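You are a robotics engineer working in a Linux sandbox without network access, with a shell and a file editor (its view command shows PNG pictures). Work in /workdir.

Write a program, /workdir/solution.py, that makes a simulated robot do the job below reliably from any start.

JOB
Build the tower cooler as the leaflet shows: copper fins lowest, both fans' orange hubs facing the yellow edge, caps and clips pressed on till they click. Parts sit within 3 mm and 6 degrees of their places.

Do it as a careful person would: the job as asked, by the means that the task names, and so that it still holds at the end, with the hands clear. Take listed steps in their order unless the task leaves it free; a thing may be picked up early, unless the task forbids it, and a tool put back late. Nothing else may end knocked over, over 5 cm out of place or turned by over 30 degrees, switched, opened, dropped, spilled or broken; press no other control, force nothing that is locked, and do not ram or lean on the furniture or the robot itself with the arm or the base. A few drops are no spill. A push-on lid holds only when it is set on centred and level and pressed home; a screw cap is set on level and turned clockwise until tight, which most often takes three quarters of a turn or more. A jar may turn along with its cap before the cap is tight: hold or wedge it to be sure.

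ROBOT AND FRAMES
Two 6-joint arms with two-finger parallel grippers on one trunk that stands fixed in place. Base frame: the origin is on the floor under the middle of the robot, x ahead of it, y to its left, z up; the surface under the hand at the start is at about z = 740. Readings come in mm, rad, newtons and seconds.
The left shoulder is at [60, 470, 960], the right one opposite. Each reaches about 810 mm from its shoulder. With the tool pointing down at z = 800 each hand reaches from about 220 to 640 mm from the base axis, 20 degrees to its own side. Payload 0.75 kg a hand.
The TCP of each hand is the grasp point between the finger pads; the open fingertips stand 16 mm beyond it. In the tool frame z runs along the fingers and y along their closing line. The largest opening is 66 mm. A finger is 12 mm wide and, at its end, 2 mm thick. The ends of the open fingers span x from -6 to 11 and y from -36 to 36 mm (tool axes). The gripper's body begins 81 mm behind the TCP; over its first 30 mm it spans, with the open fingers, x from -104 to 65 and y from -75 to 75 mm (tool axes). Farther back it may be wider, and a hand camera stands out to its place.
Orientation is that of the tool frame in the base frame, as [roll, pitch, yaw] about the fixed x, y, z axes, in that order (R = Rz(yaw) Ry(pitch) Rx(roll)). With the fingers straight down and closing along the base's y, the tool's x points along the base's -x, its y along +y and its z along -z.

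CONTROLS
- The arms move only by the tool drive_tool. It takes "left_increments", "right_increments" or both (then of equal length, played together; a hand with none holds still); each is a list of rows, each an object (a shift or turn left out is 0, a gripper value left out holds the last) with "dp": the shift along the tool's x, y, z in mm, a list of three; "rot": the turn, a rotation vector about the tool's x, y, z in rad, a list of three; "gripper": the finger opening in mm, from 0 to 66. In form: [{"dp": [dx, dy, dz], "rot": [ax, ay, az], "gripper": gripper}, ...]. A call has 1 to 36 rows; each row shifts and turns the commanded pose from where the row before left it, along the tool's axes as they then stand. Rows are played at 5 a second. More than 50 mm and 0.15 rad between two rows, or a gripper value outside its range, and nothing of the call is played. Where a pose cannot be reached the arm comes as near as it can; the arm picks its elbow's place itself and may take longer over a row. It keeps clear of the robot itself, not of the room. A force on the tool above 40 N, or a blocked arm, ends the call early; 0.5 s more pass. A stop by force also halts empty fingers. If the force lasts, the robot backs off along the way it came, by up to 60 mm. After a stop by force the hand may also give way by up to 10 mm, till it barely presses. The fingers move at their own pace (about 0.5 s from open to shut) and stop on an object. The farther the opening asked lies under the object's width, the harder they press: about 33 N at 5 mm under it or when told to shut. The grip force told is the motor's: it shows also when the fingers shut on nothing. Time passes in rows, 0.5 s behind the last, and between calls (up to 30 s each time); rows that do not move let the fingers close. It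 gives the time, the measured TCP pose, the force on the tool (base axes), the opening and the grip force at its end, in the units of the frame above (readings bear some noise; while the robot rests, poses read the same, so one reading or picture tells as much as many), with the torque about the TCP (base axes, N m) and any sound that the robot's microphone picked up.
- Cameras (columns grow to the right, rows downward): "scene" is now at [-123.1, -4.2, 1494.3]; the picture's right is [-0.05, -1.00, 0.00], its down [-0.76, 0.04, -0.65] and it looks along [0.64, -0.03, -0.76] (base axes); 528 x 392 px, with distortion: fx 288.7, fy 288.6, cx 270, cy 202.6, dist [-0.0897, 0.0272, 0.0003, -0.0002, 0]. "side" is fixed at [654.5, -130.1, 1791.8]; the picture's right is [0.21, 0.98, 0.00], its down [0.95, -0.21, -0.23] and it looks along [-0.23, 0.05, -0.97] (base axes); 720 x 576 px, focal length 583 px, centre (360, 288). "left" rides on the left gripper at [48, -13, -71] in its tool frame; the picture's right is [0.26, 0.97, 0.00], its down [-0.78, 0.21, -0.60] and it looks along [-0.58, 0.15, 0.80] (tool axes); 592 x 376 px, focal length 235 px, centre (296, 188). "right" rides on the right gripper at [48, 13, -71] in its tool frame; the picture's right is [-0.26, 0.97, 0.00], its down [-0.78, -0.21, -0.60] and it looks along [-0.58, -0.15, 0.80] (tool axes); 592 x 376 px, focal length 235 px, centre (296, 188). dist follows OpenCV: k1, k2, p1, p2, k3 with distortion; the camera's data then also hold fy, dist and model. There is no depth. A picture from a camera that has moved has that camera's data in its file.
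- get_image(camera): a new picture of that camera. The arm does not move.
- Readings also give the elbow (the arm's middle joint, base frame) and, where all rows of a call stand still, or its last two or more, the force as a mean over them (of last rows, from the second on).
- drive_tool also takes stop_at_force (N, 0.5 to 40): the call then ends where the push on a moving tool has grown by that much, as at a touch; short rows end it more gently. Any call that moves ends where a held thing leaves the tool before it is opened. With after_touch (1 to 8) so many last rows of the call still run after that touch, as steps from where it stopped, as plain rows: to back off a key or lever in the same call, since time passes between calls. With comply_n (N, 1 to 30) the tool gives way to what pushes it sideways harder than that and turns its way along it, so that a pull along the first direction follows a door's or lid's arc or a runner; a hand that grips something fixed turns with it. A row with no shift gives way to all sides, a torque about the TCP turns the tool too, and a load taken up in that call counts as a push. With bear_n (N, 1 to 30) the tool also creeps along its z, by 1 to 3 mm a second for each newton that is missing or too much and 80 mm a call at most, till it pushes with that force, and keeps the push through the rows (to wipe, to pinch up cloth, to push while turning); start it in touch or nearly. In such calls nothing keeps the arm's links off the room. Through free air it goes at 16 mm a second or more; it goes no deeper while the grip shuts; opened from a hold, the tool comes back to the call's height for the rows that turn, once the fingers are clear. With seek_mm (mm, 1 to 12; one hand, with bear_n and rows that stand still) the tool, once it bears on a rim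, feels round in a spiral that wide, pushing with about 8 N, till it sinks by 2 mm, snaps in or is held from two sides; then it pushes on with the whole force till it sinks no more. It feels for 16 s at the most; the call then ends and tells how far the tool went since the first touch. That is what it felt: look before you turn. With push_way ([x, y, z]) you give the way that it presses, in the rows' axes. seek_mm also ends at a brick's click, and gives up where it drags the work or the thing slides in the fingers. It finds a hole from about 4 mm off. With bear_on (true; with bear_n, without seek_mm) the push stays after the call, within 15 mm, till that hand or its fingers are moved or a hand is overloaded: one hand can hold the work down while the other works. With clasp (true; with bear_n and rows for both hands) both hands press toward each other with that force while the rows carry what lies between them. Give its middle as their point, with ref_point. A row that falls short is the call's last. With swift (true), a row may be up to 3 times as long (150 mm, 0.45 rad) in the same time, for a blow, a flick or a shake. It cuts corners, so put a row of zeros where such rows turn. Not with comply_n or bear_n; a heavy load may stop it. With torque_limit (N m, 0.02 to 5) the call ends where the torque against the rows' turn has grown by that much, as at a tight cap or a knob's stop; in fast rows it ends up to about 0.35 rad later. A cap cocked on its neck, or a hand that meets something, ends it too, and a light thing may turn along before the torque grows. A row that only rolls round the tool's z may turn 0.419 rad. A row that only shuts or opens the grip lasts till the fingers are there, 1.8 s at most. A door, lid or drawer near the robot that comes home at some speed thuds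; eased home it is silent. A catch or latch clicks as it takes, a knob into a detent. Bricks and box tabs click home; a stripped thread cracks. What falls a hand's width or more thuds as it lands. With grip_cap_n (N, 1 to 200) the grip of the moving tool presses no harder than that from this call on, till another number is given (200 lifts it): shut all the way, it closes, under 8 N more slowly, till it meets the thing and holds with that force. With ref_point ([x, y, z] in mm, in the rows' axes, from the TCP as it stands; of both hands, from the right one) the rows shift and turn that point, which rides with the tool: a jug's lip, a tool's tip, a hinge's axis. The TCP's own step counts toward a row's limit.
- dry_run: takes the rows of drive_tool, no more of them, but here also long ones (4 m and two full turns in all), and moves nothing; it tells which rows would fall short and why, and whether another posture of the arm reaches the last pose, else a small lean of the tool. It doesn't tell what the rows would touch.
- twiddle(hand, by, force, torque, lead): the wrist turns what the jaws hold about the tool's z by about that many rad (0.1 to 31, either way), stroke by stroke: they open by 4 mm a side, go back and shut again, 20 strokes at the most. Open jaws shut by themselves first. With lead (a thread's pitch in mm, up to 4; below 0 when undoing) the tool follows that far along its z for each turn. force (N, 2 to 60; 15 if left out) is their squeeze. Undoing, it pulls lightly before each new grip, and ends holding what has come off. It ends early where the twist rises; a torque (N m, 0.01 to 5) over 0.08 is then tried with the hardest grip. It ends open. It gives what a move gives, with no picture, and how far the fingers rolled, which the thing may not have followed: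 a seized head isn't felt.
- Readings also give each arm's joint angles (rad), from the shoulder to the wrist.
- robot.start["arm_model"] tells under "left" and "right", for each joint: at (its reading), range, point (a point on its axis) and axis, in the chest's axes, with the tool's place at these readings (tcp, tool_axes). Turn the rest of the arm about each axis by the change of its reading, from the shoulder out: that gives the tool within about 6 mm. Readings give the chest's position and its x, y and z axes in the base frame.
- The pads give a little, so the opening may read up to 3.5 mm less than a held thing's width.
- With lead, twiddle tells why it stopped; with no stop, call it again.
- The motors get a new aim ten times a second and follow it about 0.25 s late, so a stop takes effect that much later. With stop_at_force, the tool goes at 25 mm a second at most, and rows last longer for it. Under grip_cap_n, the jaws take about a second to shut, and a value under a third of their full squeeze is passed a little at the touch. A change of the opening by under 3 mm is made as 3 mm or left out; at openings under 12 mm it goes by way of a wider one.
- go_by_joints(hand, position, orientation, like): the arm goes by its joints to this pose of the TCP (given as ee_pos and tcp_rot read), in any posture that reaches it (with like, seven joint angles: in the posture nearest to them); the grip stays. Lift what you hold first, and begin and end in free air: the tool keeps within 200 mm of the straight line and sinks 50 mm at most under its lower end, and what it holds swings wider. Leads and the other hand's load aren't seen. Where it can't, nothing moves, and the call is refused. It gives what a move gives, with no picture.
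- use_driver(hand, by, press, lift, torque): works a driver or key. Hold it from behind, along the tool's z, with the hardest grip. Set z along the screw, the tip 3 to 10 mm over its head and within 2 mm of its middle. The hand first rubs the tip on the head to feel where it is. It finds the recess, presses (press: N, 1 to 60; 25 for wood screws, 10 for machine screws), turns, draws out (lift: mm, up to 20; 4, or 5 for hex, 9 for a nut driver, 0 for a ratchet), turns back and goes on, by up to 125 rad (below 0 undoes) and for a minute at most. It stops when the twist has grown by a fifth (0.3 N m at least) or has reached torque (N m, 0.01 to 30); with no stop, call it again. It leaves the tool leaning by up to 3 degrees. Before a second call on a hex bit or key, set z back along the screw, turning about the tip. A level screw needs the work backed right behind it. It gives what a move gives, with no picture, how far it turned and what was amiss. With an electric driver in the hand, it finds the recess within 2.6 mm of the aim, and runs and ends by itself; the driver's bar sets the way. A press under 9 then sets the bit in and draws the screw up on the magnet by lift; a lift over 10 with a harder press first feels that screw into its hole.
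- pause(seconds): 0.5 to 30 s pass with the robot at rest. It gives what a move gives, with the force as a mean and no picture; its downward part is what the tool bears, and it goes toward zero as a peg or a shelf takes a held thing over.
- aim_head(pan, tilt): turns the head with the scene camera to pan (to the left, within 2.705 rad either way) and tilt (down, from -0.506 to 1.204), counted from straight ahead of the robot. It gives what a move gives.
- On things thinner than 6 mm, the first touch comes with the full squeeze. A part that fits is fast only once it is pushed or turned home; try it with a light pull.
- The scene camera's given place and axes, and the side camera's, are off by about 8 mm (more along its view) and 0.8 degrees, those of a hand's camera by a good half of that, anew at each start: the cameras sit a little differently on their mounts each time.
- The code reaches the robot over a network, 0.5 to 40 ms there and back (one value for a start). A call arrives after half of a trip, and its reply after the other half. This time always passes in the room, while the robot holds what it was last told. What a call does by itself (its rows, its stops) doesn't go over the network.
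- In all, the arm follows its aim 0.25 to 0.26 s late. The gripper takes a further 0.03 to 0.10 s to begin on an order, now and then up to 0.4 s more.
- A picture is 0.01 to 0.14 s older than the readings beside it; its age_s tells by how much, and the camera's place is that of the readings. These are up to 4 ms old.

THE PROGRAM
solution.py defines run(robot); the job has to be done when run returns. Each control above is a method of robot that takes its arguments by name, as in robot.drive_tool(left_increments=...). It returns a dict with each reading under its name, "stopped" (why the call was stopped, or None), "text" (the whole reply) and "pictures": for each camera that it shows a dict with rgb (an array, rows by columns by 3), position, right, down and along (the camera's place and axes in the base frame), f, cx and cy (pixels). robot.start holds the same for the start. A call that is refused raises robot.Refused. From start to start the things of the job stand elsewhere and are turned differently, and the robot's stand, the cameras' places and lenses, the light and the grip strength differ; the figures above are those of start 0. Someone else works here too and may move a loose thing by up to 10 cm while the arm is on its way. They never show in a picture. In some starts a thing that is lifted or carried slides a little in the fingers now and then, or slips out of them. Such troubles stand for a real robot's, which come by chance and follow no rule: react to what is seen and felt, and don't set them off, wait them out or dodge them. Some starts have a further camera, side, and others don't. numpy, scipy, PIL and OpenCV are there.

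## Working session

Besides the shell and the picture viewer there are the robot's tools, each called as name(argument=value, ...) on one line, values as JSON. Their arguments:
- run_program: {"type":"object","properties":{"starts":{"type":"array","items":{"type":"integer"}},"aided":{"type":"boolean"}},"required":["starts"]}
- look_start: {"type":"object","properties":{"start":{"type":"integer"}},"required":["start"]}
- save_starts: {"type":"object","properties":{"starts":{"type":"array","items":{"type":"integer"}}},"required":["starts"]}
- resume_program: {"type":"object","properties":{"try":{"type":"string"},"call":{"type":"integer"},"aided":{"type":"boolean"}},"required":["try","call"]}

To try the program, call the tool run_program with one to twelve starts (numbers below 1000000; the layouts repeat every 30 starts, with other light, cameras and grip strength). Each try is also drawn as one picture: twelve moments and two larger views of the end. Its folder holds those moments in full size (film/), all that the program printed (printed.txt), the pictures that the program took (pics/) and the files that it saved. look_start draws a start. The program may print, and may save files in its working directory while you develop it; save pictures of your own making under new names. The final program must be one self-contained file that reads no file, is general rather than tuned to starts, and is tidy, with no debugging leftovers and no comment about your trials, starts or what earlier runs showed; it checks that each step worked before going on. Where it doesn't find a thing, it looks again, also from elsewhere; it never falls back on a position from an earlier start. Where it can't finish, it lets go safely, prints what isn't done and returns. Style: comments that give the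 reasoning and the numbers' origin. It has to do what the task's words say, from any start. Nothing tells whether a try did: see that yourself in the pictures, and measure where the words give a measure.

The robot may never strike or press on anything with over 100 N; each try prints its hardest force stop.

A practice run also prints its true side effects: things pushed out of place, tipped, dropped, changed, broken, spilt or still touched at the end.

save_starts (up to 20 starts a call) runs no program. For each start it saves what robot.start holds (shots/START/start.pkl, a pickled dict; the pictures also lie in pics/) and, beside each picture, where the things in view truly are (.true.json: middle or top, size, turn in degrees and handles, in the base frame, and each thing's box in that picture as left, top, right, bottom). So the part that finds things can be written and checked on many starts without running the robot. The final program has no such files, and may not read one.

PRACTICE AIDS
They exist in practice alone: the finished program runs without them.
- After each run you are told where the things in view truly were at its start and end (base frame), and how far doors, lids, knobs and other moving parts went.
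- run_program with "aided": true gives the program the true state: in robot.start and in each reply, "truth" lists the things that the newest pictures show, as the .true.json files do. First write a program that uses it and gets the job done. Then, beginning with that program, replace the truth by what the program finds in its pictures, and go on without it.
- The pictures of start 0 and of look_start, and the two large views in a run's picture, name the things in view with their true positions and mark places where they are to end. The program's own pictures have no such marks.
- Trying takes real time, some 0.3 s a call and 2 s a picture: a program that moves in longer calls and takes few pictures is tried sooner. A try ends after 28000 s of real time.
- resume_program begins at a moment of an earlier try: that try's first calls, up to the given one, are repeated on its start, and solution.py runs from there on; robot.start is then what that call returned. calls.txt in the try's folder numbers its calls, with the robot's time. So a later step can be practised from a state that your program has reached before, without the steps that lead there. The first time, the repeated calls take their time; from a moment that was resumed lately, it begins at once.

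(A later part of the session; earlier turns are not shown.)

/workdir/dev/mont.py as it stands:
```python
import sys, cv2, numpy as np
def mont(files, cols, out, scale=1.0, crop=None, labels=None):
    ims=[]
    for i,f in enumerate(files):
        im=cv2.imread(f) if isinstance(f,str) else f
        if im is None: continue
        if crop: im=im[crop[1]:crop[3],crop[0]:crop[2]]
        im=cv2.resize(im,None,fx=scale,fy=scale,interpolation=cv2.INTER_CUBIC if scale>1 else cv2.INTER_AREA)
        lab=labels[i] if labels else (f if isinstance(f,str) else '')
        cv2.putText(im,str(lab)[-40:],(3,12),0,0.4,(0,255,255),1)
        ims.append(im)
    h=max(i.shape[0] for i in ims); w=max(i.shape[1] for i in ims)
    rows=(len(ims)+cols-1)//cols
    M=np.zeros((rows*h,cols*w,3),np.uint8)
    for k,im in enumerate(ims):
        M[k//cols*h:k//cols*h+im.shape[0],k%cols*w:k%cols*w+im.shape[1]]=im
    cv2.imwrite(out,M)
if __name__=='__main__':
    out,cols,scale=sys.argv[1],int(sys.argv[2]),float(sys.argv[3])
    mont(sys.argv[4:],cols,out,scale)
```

View /workdir/v/m1.png

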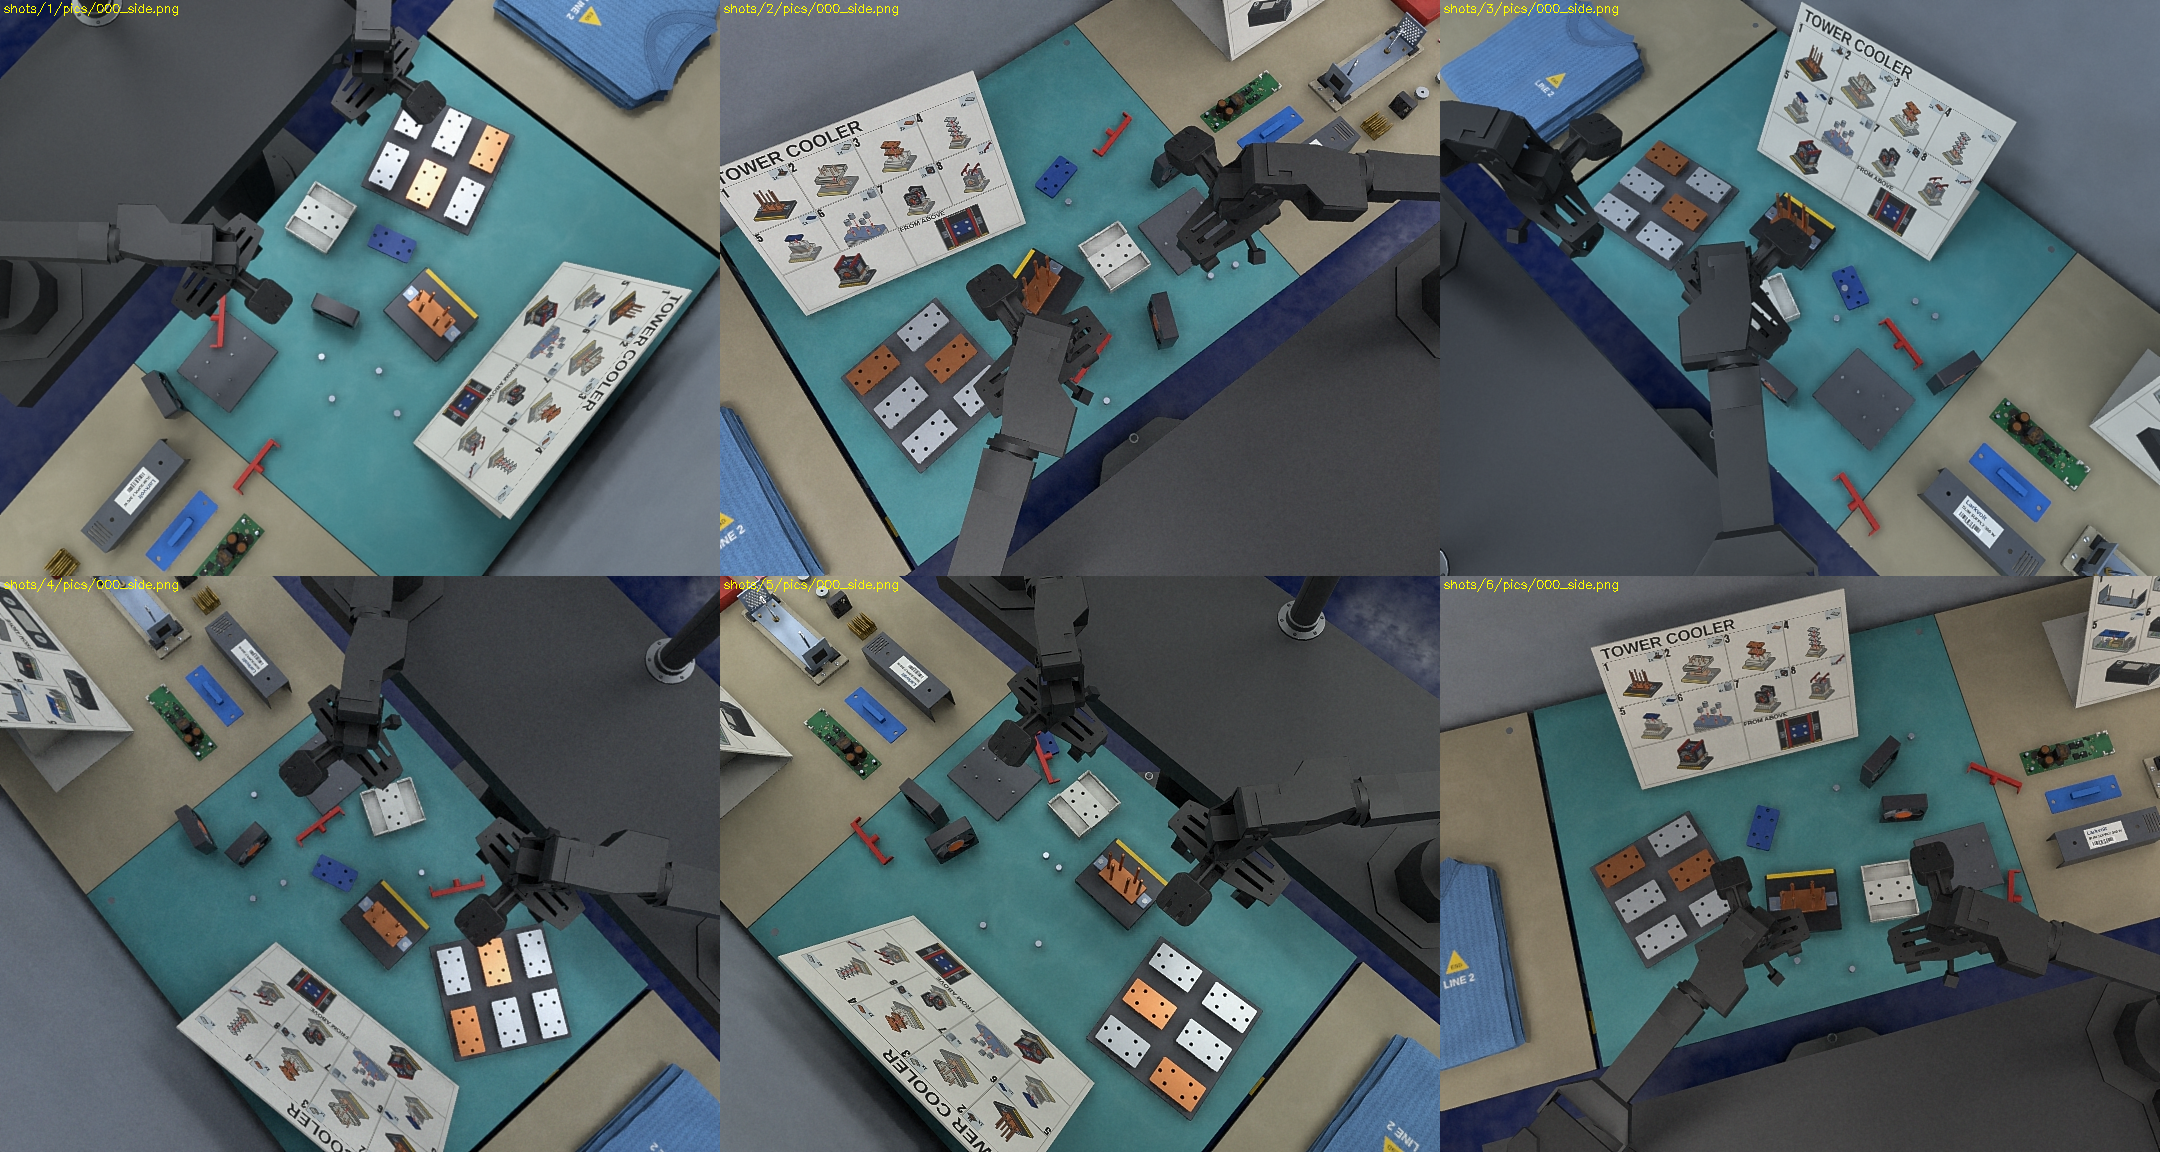

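View /workdir/v/m2.png

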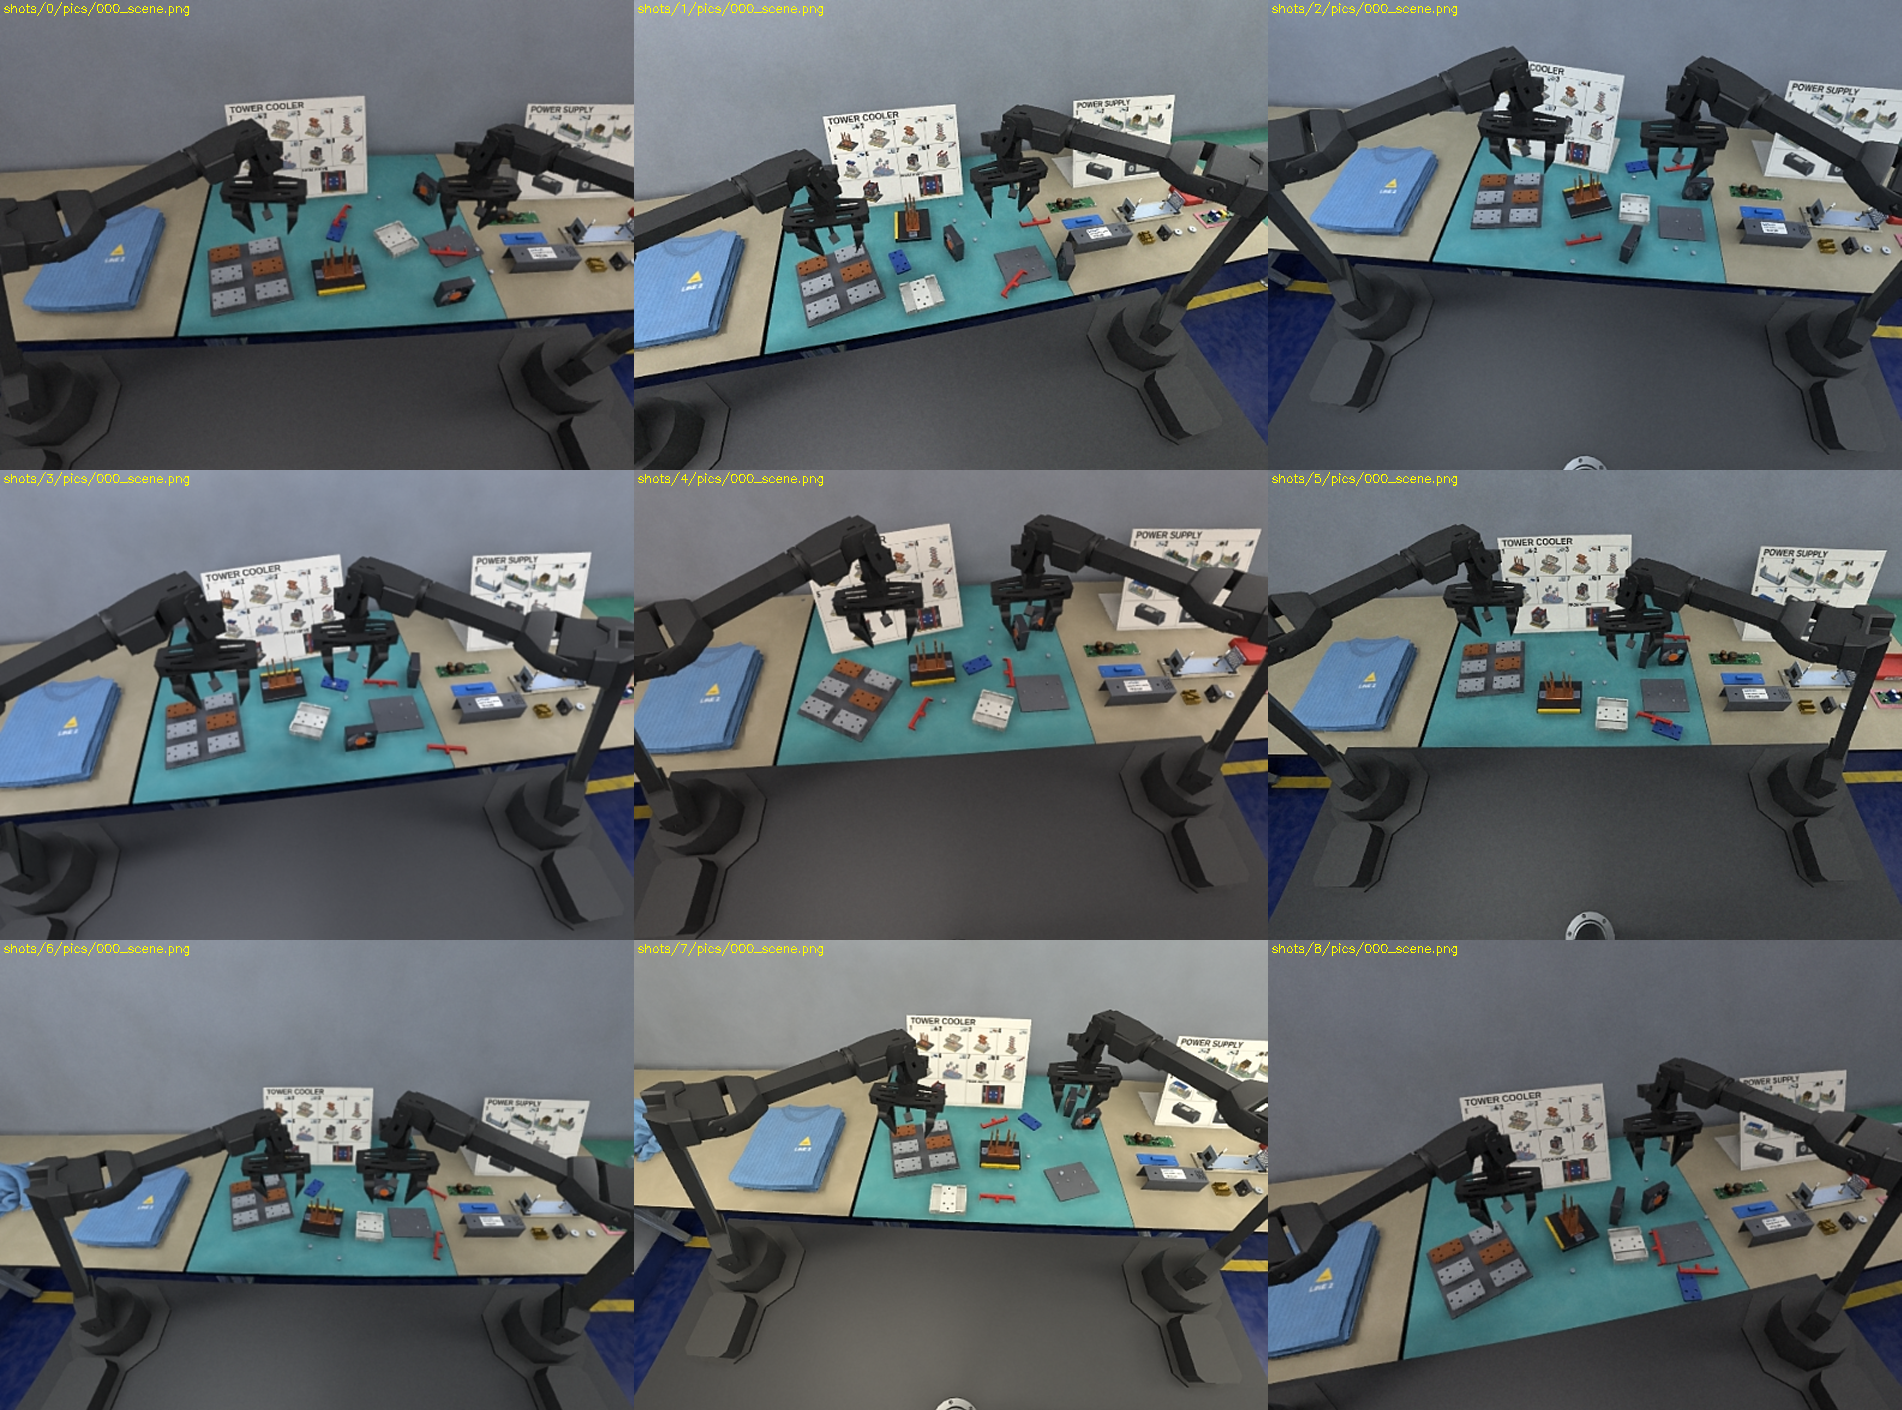

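```bash
cd /workdir; cat > solution.py <<'EOF'
import numpy as np, pickle
from scipy.spatial.transform import Rotation as Rot
def Rm(rpy): return Rot.from_euler('xyz',rpy).as_matrix()
def down(yaw,pitch=0):
    return Rot.from_euler('z',yaw).as_matrix()@Rot.from_euler('y',pitch).as_matrix()@np.diag([-1.,1,-1])
class B:
    def __init__(s,robot):
        s.r=robot; s.last=robot.start; s.log=[]
    def pose(s,h): return np.array(s.last[h+'_ee_pos']),Rm(s.last[h+'_tcp_rot'])
    def move(s,h,p,R,g=None,**kw):
        p0,R0=s.pose(h)
        p=np.array(p,float)
        rv=Rot.from_matrix(R0.T@R).as_rotvec()
        n=int(max(1,np.ceil(np.linalg.norm(p-p0)/40),np.ceil(np.linalg.norm(rv)/0.14)))
        rows=[];Rc=R0
        for i in range(n):
            row={'dp':list(Rc.T@(p-p0)/n),'rot':list(rv/n)}
            if g is not None: row['gripper']=g
            rows.append(row); Rc=Rc@Rot.from_rotvec(rv/n).as_matrix()
        s.last=s.r.drive_tool(**{h+'_increments':rows},**kw)
        p1,R1=s.pose(h)
        print('move',h,p,'err',(p1-p).round(1),np.degrees(Rot.from_matrix(R1@R.T).as_rotvec()).round(2),s.last['stopped'],s.last[h+'_force'],list(s.last['pictures']))
        s.log.append({k:v for k,v in s.last.items()})
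    def pic(s,c):
        r=s.r.get_image(camera=c); s.log.append(dict(r)); return r
def run(robot):
    b=B(robot)
    print(robot.start.keys()); print(robot.start.get('truth'))
    b.move('left',[520,40,1000],down(0,-0.2)); print(b.last['text']); print(b.last.keys())
    r=b.pic('left'); print(r['text']); print(r.keys())
    b.move('left',[600,60,960],down(0,-0.4)); b.pic('left')
    b.move('left',[660,130,960],down(0,-0.4)); b.pic('left')
    b.move('left',[660,30,960],down(0,-0.4)); b.pic('left')
    b.move('left',[660,-30,960],down(0,-0.4)); b.pic('left')
    b.move('left',[620,30,900],down(0,-0.4)); b.pic('left')
    b.move('left',[400,150,950],down(0,0)); b.pic('left')
    b.move('left',[400,150,820],down(0,0)); b.pic('left')
    b.move('left',[400,350,1000],down(0,0))
    b.move('right',[400,-80,920],down(0,0)); b.pic('right')
    b.move('right',[500,-254,900],down(0,0)); b.pic('right')
    b.move('right',[500,-254,810],down(0,0)); b.pic('right')
    b.move('right',[450,-400,810],down(0,0)); b.pic('right')
    b.move('right',[450,-400,900],down(0,0)); b.pic('right')
    b.pic('side'); b.pic('scene')
    pickle.dump(b.log,open('log.pkl','wb'))
EOF
```

```text
(no output)
```

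run_program(starts=[0], aided=true)

```text
start 0: the program ran to its end; ended at 17 s after 29 calls; force stops 0; side effects: none; picture: runs/003_start0/film.png
truly, at the start (base frame, mm): cooler core middle [403.0, -77.0, 796.0], turned -84.0 degrees; fan cradle middle [518.0, -254.0, 751.0], turned -66.0 degrees; copper fin pack middle [432.0, 110.0, 759.0], turned -79.0 degrees; copper fin pack middle [485.0, 231.0, 759.0], turned -79.0 degrees; aluminium fin pack middle [338.0, 202.0, 759.0], turned -79.0 degrees; aluminium fin pack middle [506.0, 125.0, 759.0], turned -79.0 degrees; aluminium fin pack middle [359.0, 96.0, 759.0], turned -79.0 degrees; aluminium fin pack middle [411.0, 216.0, 759.0], turned -79.0 degrees; top cover middle [566.0, -87.0, 744.0], turned 158.0 degrees; cooler fan middle [311.0, -354.0, 780.0], turned -81.0 degrees; cooler fan middle [697.0, -383.0, 780.0], turned -149.0 degrees; pipe cap middle [460.0, -477.0, 754.0], turned -30.0 degrees; pipe cap middle [699.0, -233.0, 746.0], turned 47.0 degrees; pipe cap middle [387.0, -494.0, 746.0], turned -125.0 degrees; pipe cap middle [360.0, -434.0, 746.0], turned -169.0 degrees; fan clip middle [461.0, -392.0, 754.0], turned 172.0 degrees
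truly, at the end (base frame, mm): cooler core middle [403.0, -77.0, 796.0], turned -84.0 degrees; fan cradle middle [518.0, -254.0, 751.0], turned -66.0 degrees; copper fin pack middle [432.0, 110.0, 759.0], turned -79.0 degrees; copper fin pack middle [485.0, 231.0, 759.0], turned -79.0 degrees; aluminium fin pack middle [338.0, 202.0, 759.0], turned -79.0 degrees; aluminium fin pack middle [506.0, 125.0, 759.0], turned -79.0 degrees; aluminium fin pack middle [359.0, 96.0, 759.0], turned -79.0 degrees; aluminium fin pack middle [411.0, 216.0, 759.0], turned -79.0 degrees; top cover middle [566.0, -87.0, 744.0], turned 158.0 degrees; cooler fan middle [311.0, -354.0, 780.0], turned -81.0 degrees; cooler fan middle [697.0, -383.0, 780.0], turned -149.0 degrees; pipe cap middle [460.0, -477.0, 754.0], turned -30.0 degrees; pipe cap middle [699.0, -233.0, 746.0], turned 47.0 degrees; pipe cap middle [387.0, -494.0, 746.0], turned -125.0 degrees; fan clip middle [461.0, -392.0, 754.0], turned 172.0 degrees; fan clip middle [621.0, -109.0, 750.0], turned -23.0 degrees
 1.874, 0.826]
left_elbow: [239.9, 264.0, 1096.0]
left hand out of reach, approached as far as the arm can: row 3 (row 3: the arm is stretched; short by 4.0 mm and 0.0 rad)
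right_ee_pos: [343.7, -326.8, 995.5]
right_tcp_rot: [-3.133, -0.016, -3.138]
right_force: [-0.3, 0.2, 0.3]
right_torque: [0.01, 0.03, -0.01]
right_gripper_width: 66.0
right_grasp_force: 0.2
right_joint angles: [0.468, -0.098, 0.0, 1.902, 0.0, 1.358, 0.464]
right_elbow: [87.1, -457.0, 1264.0]
left joints allow a turn about the tool's z of: [3.84, -2.094]
chest position: [0.1, -0.1, 959.8]
chest axes: [[1.0, 0.0, 0.0], [0.0, 1.0, 0.0], [0.0, 0.0, 1.0]]
head pan, tilt: [-0.051, 0.869]
dict_keys(['stopped', 'text', 'clock', 'left_ee_pos', 'left_tcp_rot', 'left_force', 'left_torque', 'left_gripper_width', 'left_grasp_force', 'left_joint angles', 'left_elbow', 'left hand out of reach, approached as far as the arm can', 'right_ee_pos', 'right_tcp_rot', 'right_force', 'right_torque', 'right_gripper_width', 'right_grasp_force', 'right_joint angles', 'right_elbow', "left joints allow a turn about the tool's z of", 'chest position', 'chest axes', 'head pan, tilt', 'truth', 'pictures'])
taken
dict_keys(['stopped', 'text', 'taken', 'truth', 'pictures'])
move left [600.  60. 960.] err [-146.4   -6.7   45. ] [-0.21 15.18  0.04] None [-2.5, 2.4, 0.4] []
move left [660. 130. 960.] err [-183.2  -64.3   38.5] [-0.33 13.81  0.12] None [-0.5, 0.9, 1.1] []
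move left [660.  30. 960.] err [-181.3   36.1   34.3] [ 0.17 13.58  0.26] None [-1.0, 1.5, 0.2] []
move left [660. -30. 960.] err [-181.1   96.    34.7] [ 0.06 13.58  0.23] None [-2.2, 0.0, 0.2] []
move left [620.  30. 900.] err [-139.4   34.4   92.4] [-1.000e-02  1.335e+01 -2.100e-01] None [-1.5, 0.0, 0.5] []
move left [400. 150. 950.] err [ 3.2  0.4 -7.6] [0.72 0.   0.38] None [2.4, -3.7, 0.3] []
move left [400. 150. 820.] err [ 1.8 -2.  12.5] [-1.18 -0.8  -0.21] None [0.6, -0.8, 1.3] []
move left [ 400.  350. 1000.] err [ -3.   -1.  -13.2] [0.2 1.2 0.2] None [0.0, 0.6, -1.9] []
move right [400. -80. 920.] err [-1.6 -3.3 -2.1] [-0.49  0.11  0.09] None [-2.5, -3.5, -1.5] []
move right [ 500. -254.  900.] err [ 3.3  3.4 -4.1] [ 0.09  0.52 -0.49] None [3.8, 1.7, -0.3] []
move right [ 500. -254.  810.] err [ 1.7  2.5 10.4] [ 0.66 -0.57 -0.09] None [0.6, 0.2, 1.0] []
move right [ 450. -400.  810.] err [-1.1  0.5 -9.4] [ 0.09  0.74 -0.09] None [2.9, 1.3, -2.2] []
move right [ 450. -400.  900.] err [-5.  -0.8 -4.3] [-0.09  0.57  0.49] None [-0.8, 0.5, -1.5] []
```

```bash
cd /workdir; ls -R runs/003_start0 | head -80; cat runs/003_start0/calls.txt | cut -c1-200 | head -30; head -c 600 runs/003_start0/printed.txt; grep -n "move left \[520" -A14 runs/003_start0/printed.txt | cut -c1-200
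```

```text
runs/003_start0:
calls.txt
film
film.png
log.pkl
pics
printed.txt
solution.py

runs/003_start0/film:
00_0s.png
01_0s.png
02_5s.png
03_5s.png
04_12s.png
05_12s.png
06_17s.png
07_17s.png
08_17s.png
09_17s.png
10_17s.png
11_17s.png

runs/003_start0/pics:
000_left.json
000_left.png
000_right.json
000_right.png
000_scene.json
000_scene.png
000_side.json
000_side.png
002_left.json
002_left.png
004_left.json
004_left.png
006_left.json
006_left.png
008_left.json
008_left.png
010_left.json
010_left.png
012_left.json
012_left.png
015_left.json
015_left.png
017_left.json
017_left.png
021_right.json
021_right.png
023_right.json
023_right.png
025_right.json
025_right.png
027_right.json
027_right.png
030_right.json
030_right.png
031_side.json
031_side.png
032_scene.json
032_scene.png
1 1.1 s drive_tool
2 1.2 s get_image
3 1.9 s drive_tool
4 1.9 s get_image
5 2.7 s drive_tool
6 2.7 s get_image
7 3.5 s drive_tool
8 3.5 s get_image
9 4.2 s drive_tool
10 4.2 s get_image
11 5.0 s drive_tool
12 5.0 s get_image
13 6.5 s drive_tool
14 6.5 s get_image
15 7.9 s drive_tool
16 7.9 s get_image
17 9.9 s drive_tool
18 11.8 s drive_tool
19 11.8 s get_image
20 13.4 s drive_tool
21 13.4 s get_image
22 14.5 s drive_tool
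23 14.6 s get_image
24 15.9 s drive_tool
25 15.9 s get_image
26 17.1 s drive_tool
27 17.1 s get_image
28 17.1 s get_image
29 17.2 s get_image
dict_keys(['stopped', 'text', 'clock', 'left_ee_pos', 'left_tcp_rot', 'left_force', 'left_torque', 'left_gripper_width', 'left_grasp_force', 'left_joint angles', 'left_elbow', 'right_ee_pos', 'right_tcp_rot', 'right_force', 'right_torque', 'right_gripper_width', 'right_grasp_force', 'right_joint angles', 'right_elbow', 'chest position', 'chest axes', 'head pan, tilt', 'truth', 'pictures', 'arm_model'])
[{'name': 'cooler core', 'centre': [403.0, -77.0, 796.0], 'size': [130.0, 110.0, 112.0], 'yaw': -84.0, 'tilt': 0, 'foot_top_z': [740.0, 852.0]}, {'name': 'fan cradle', 'centre': [518.0, -254.0, 
```

View /workdir/runs/003_start0/film.png

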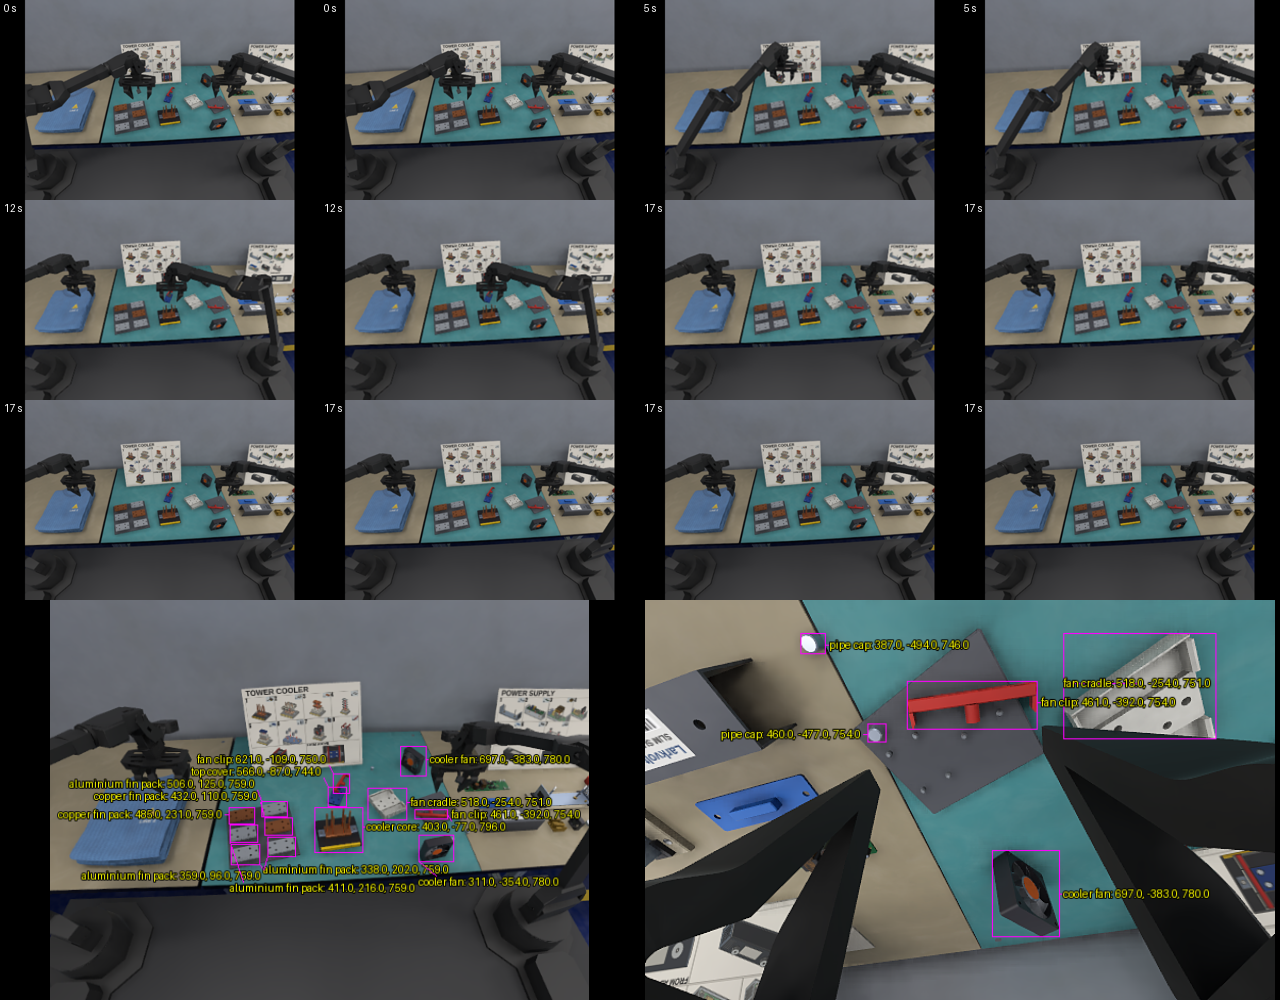

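```bash
cd /workdir; P=runs/003_start0/pics; python3 dev/mont.py v/m1.png 3 1.1 $P/{002,012,015,017}_left.png $P/{021,023,025,027,030}_right.png; python3 - <<'EOF'
import cv2
im=cv2.imread('/workdir/runs/003_start0/pics/012_left.png')
cv2.imwrite('/workdir/v/a.png',cv2.resize(cv2.rotate(im,cv2.ROTATE_180),None,fx=2.5,fy=2.5,interpolation=cv2.INTER_CUBIC))
EOF
```

```text
(no output)
```

View /workdir/v/m1.png

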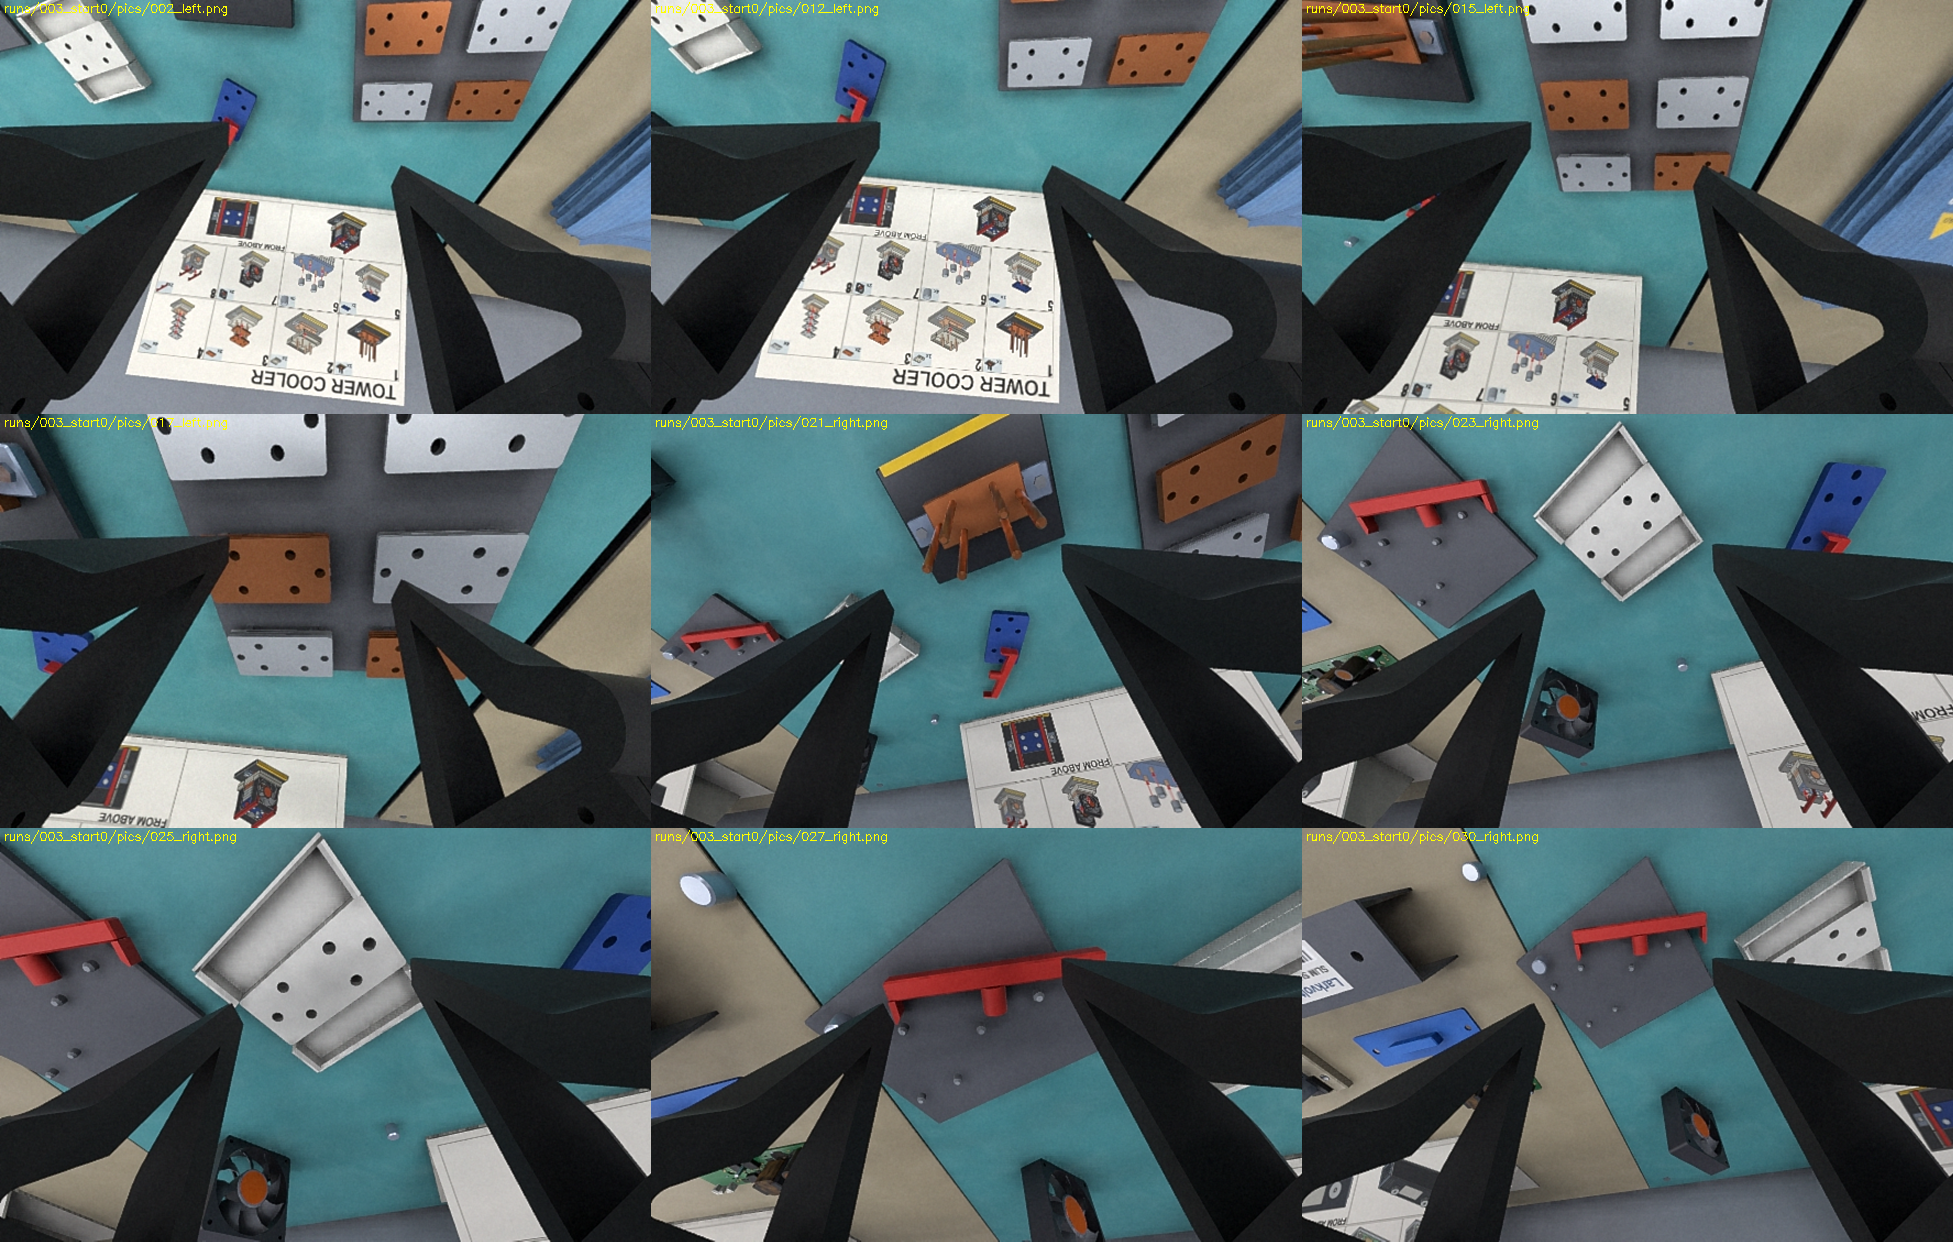

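View /workdir/v/a.png

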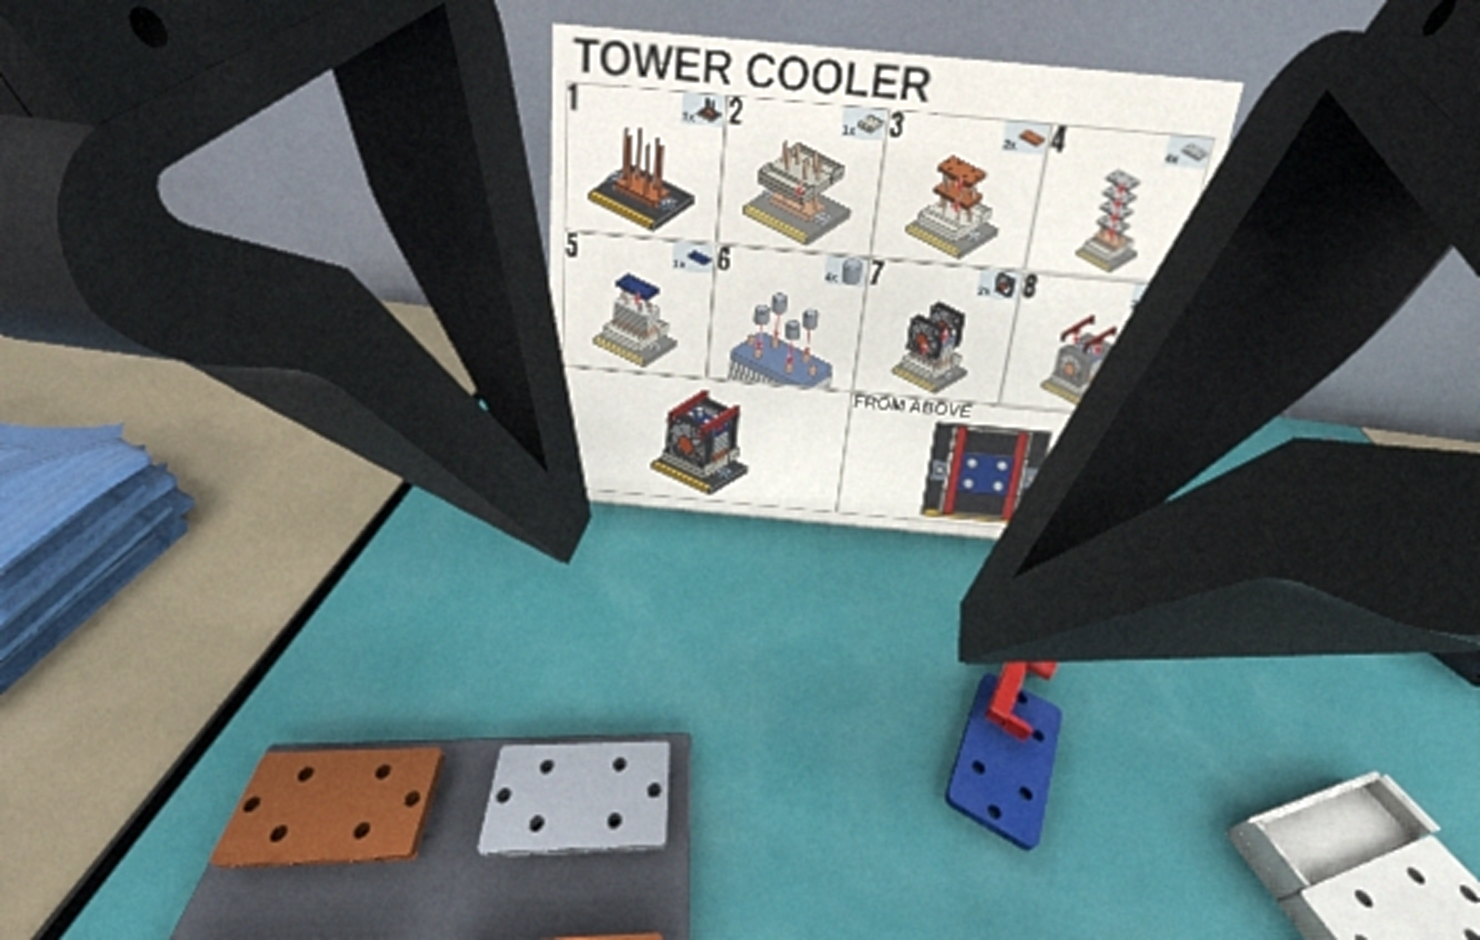

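```bash
cd /workdir; python3 - <<'EOF'
import json,glob,pickle,numpy as np
for s in range(30):
    st=pickle.load(open(f'shots/{s}/start.pkl','rb'))
    seen={}
    for f in glob.glob(f'/workdir/shots/{s}/pics/*.true.json'):
        for t in json.load(open(f))['things']:
            seen[(t['name'],tuple(t['centre']))]=t
    def d(c): return int(np.hypot(c[0]-60,c[1]-470)),int(np.hypot(c[0]-60,c[1]+470))
    o=[]
    for k,t in sorted(seen.items()):
        n=t['name'];c=t['centre']
        if n=='cooler core': o.insert(0,f"core{int(c[0]),int(c[1])}y{int(t['yaw'])} d{d(c)}")
        elif 'fin' not in n:
            o.append(f"{n.split()[-1][:4]}:{min(d(c))}"+('L' if c[1]>0 else '')+(f"[t{t['tilt']},z{int(t['foot_top_z'][0])}]" if t['foot_top_z'][0]>741 or t['tilt'] not in(0,96) else ''))
    fin=max(d(t['centre'])[0] for k,t in seen.items() if 'fin' in k[0])
    print(s,st['chest position'][2],' '.join(o),'fin',fin, 'f',st['pictures']['left']['f'],st['pictures']['right']['f'],st['pictures']['scene']['f'], 'dist' in st['pictures']['left'])
EOF
```

```text
0 959.8 core(403, -77)y-84 d(645, 521) fan:276 fan:642 clip:408[t96,z747] crad:506 cap:302 cap:327 cap:400[t0,z748] cap:681 cove:634 fin 563 f 234.9 234.9 288.7 False
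1 960.1 core(597, -41)y175 d(741, 687) fan:279 fan:521 clip:312[t96,z747] crad:518 cap:502 cap:538 cap:606 cap:653 cove:607L fin 552 f 234.9 234.9 265.0 False
2 960.0 core(501, 58)y112 d(603, 687) fan:475 fan:525 clip:661 crad:563 cap:449L cap:348 cap:388 cap:672 cove:713 fin 548 f 234.9 234.9 261.4 False
3 960.1 core(586, 35)y95 d(682, 729) fan:424 fan:520 clip:540 crad:576 cap:556 cap:613[t3,z747] cap:627 cap:614 cove:621 fin 538 f 234.9 234.9 284.7 False
4 960.1 core(495, 22)y-87 d(624, 656) fan:576 fan:603 clip:488 crad:433 cap:562 cap:484 cap:612 cap:660 cove:569 fin 499 f 234.9 234.9 270.4 False
5 959.9 core(383, 85)y-90 d(502, 642) fan:504 fan:557 clip:371[t90,z739] crad:479 cap:565 cap:589 cap:652L cap:692 cove:326 fin 560 f 234.9 234.9 253.2 False
6 960.2 core(439, 14)y80 d(592, 614) fan:561 fan:653 clip:310 crad:486 cap:494 cap:504L cap:681 cap:668 cove:680L fin 612 f 234.9 234.9 232.8 False
7 960.1 core(494, -109)y-91 d(723, 564) fan:587 fan:677 clip:697 crad:493L cap:457 cap:401[t0,z748] cap:506 cap:541 cove:645 fin 648 f 234.9 234.9 248.0 False
8 959.9 core(499, -94)y-165 d(714, 578) fan:520 fan:486 clip:362[t70,z738] crad:422 cap:496 cap:393 cap:512 cap:594 cove:237 fin 564 f 234.9 234.9 288.8 False
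9 960.1 core(500, -85)y-90 d(708, 584) fan:252 fan:590 clip:487 crad:489 cap:332 cap:386 cap:608L cap:628 cove:695 fin 635 f 234.9 234.9 221.2 False
10 960.0 core(519, -58)y-88 d(699, 616) fan:438 fan:598 clip:446 crad:381 cap:260 cap:625 cap:655 cap:607 cove:496 fin 605 f 234.9 234.9 262.1 False
11 960.0 core(449, 31)y-95 d(586, 634) fan:715L fan:643 clip:336 crad:532 cap:438 cap:397 cap:696 cap:650[t0,z748] cove:645 fin 520 f 234.9 234.9 239.9 False
12 960.2 core(512, 31)y-87 d(630, 674) fan:592 fan:642 clip:644 crad:506 cap:395 cap:377 cap:479 cap:675 cove:642 fin 533 f 234.9 234.9 271.0 False
13 960.0 core(434, 51)y-81 d(561, 641) fan:549 fan:543 clip:457 crad:695L cap:282 cap:307 cap:496L cap:340[t0,z748] cove:422L fin 470 f 234.9 234.9 284.5 False
14 959.9 core(479, -60)y-89 d(675, 586) fan:506 fan:641 clip:314[t93,z739] crad:383 cap:548 cap:537 cap:591 cap:614 cove:503 fin 568 f 234.9 234.9 269.6 False
15 960.2 core(422, 77)y71 d(534, 655) fan:500 fan:661L clip:568[t93,z747] clip:676 crad:477 cap:426 cap:349 cap:510 cove:569 fin 527 f 234.9 234.9 255.1 False
16 960.0 core(365, -26)y139 d(582, 538) fan:631L fan:528 clip:359[t96,z747] crad:389 cap:288[t0,z748] cap:482 cap:571 cap:628 cove:501 fin 559 f 234.9 234.9 304.1 False
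17 960.0 core(500, 65)y-90 d(598, 692) fan:538L fan:406 clip:335[t90,z739] crad:547 cap:482L cap:524 cap:644 cap:583 cove:682L fin 604 f 234.9 234.9 242.1 False
18 960.0 core(380, 10)y2 d(560, 576) fan:685 fan:672 clip:414[t90,z739] crad:448 cap:548 cap:615 cap:705L cap:637[t3,z748] cove:638 fin 588 f 234.9 234.9 248.1 False
19 959.9 core(355, -71)y32 d(616, 496) fan:500 fan:572 clip:429 crad:346 cap:432 cap:362[t0,z748] cap:432 cap:652 cove:583 fin 587 f 234.9 234.9 248.0 False
20 960.0 core(518, -21)y170 d(671, 641) fan:521 fan:547 clip:286 crad:547 cap:291 cap:405 cap:541 cap:647 cove:466 fin 546 f 234.9 234.9 255.8 False
21 959.9 core(512, 26)y-74 d(633, 671) fan:583 fan:663 clip:543 crad:527 cap:442 cap:546 cap:512 cap:669 cove:611 fin 594 f 234.9 234.9 231.3 False
22 960.1 core(537, 32)y-90 d(647, 692) fan:536L fan:635 clip:640 crad:545 cap:475 cap:595 cap:457[t0,z748] cap:658[t0,z748] cove:663 fin 603 f 234.9 234.9 236.1 False
23 960.2 core(560, -25)y-1 d(703, 669) fan:282 fan:579 clip:556 crad:515 cap:231 cap:461 cap:539 cap:638 cove:394 fin 542 f 234.9 234.9 279.8 False
24 960.0 core(452, 4)y-93 d(608, 615) fan:515L fan:571 clip:522 crad:487 cap:493 cap:394[t0,z748] cap:565 cap:660 cove:661 fin 471 f 234.9 234.9 232.4 False
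25 960.1 core(572, 127)y-36 d(616, 786) fan:555L fan:719 clip:407 crad:526 cap:374 cap:398L cap:491L cap:462[t0,z748] cove:609 fin 500 f 234.9 234.9 219.9 False
26 960.0 core(462, -34)y-93 d(644, 593) fan:430 fan:655 clip:517 crad:708 cap:289 cap:511 cap:597 cap:631 cove:513 fin 555 f 234.9 234.9 259.2 False
27 960.1 core(546, 22)y-179 d(660, 691) fan:599 fan:537 clip:415[t96,z747] crad:510 cap:352 cap:343[t90,z738] cap:570 cap:642 cove:569 fin 515 f 234.9 234.9 296.2 False
28 960.1 core(504, 59)y71 d(605, 690) fan:530 fan:525 clip:674 crad:487 cap:369 cap:378[t0,z748] cap:360[t90,z738] cap:612[t0,z748] cove:607 fin 497 f 234.9 234.9 274.2 False
29 960.0 core(416, -22)y-104 d(607, 572) fan:503 fan:475 clip:250 crad:464 cap:385 cap:559 cap:661[t0,z748] cap:650[t0,z748] cove:668 fin 526 f 234.9 234.9 295.0 False
```

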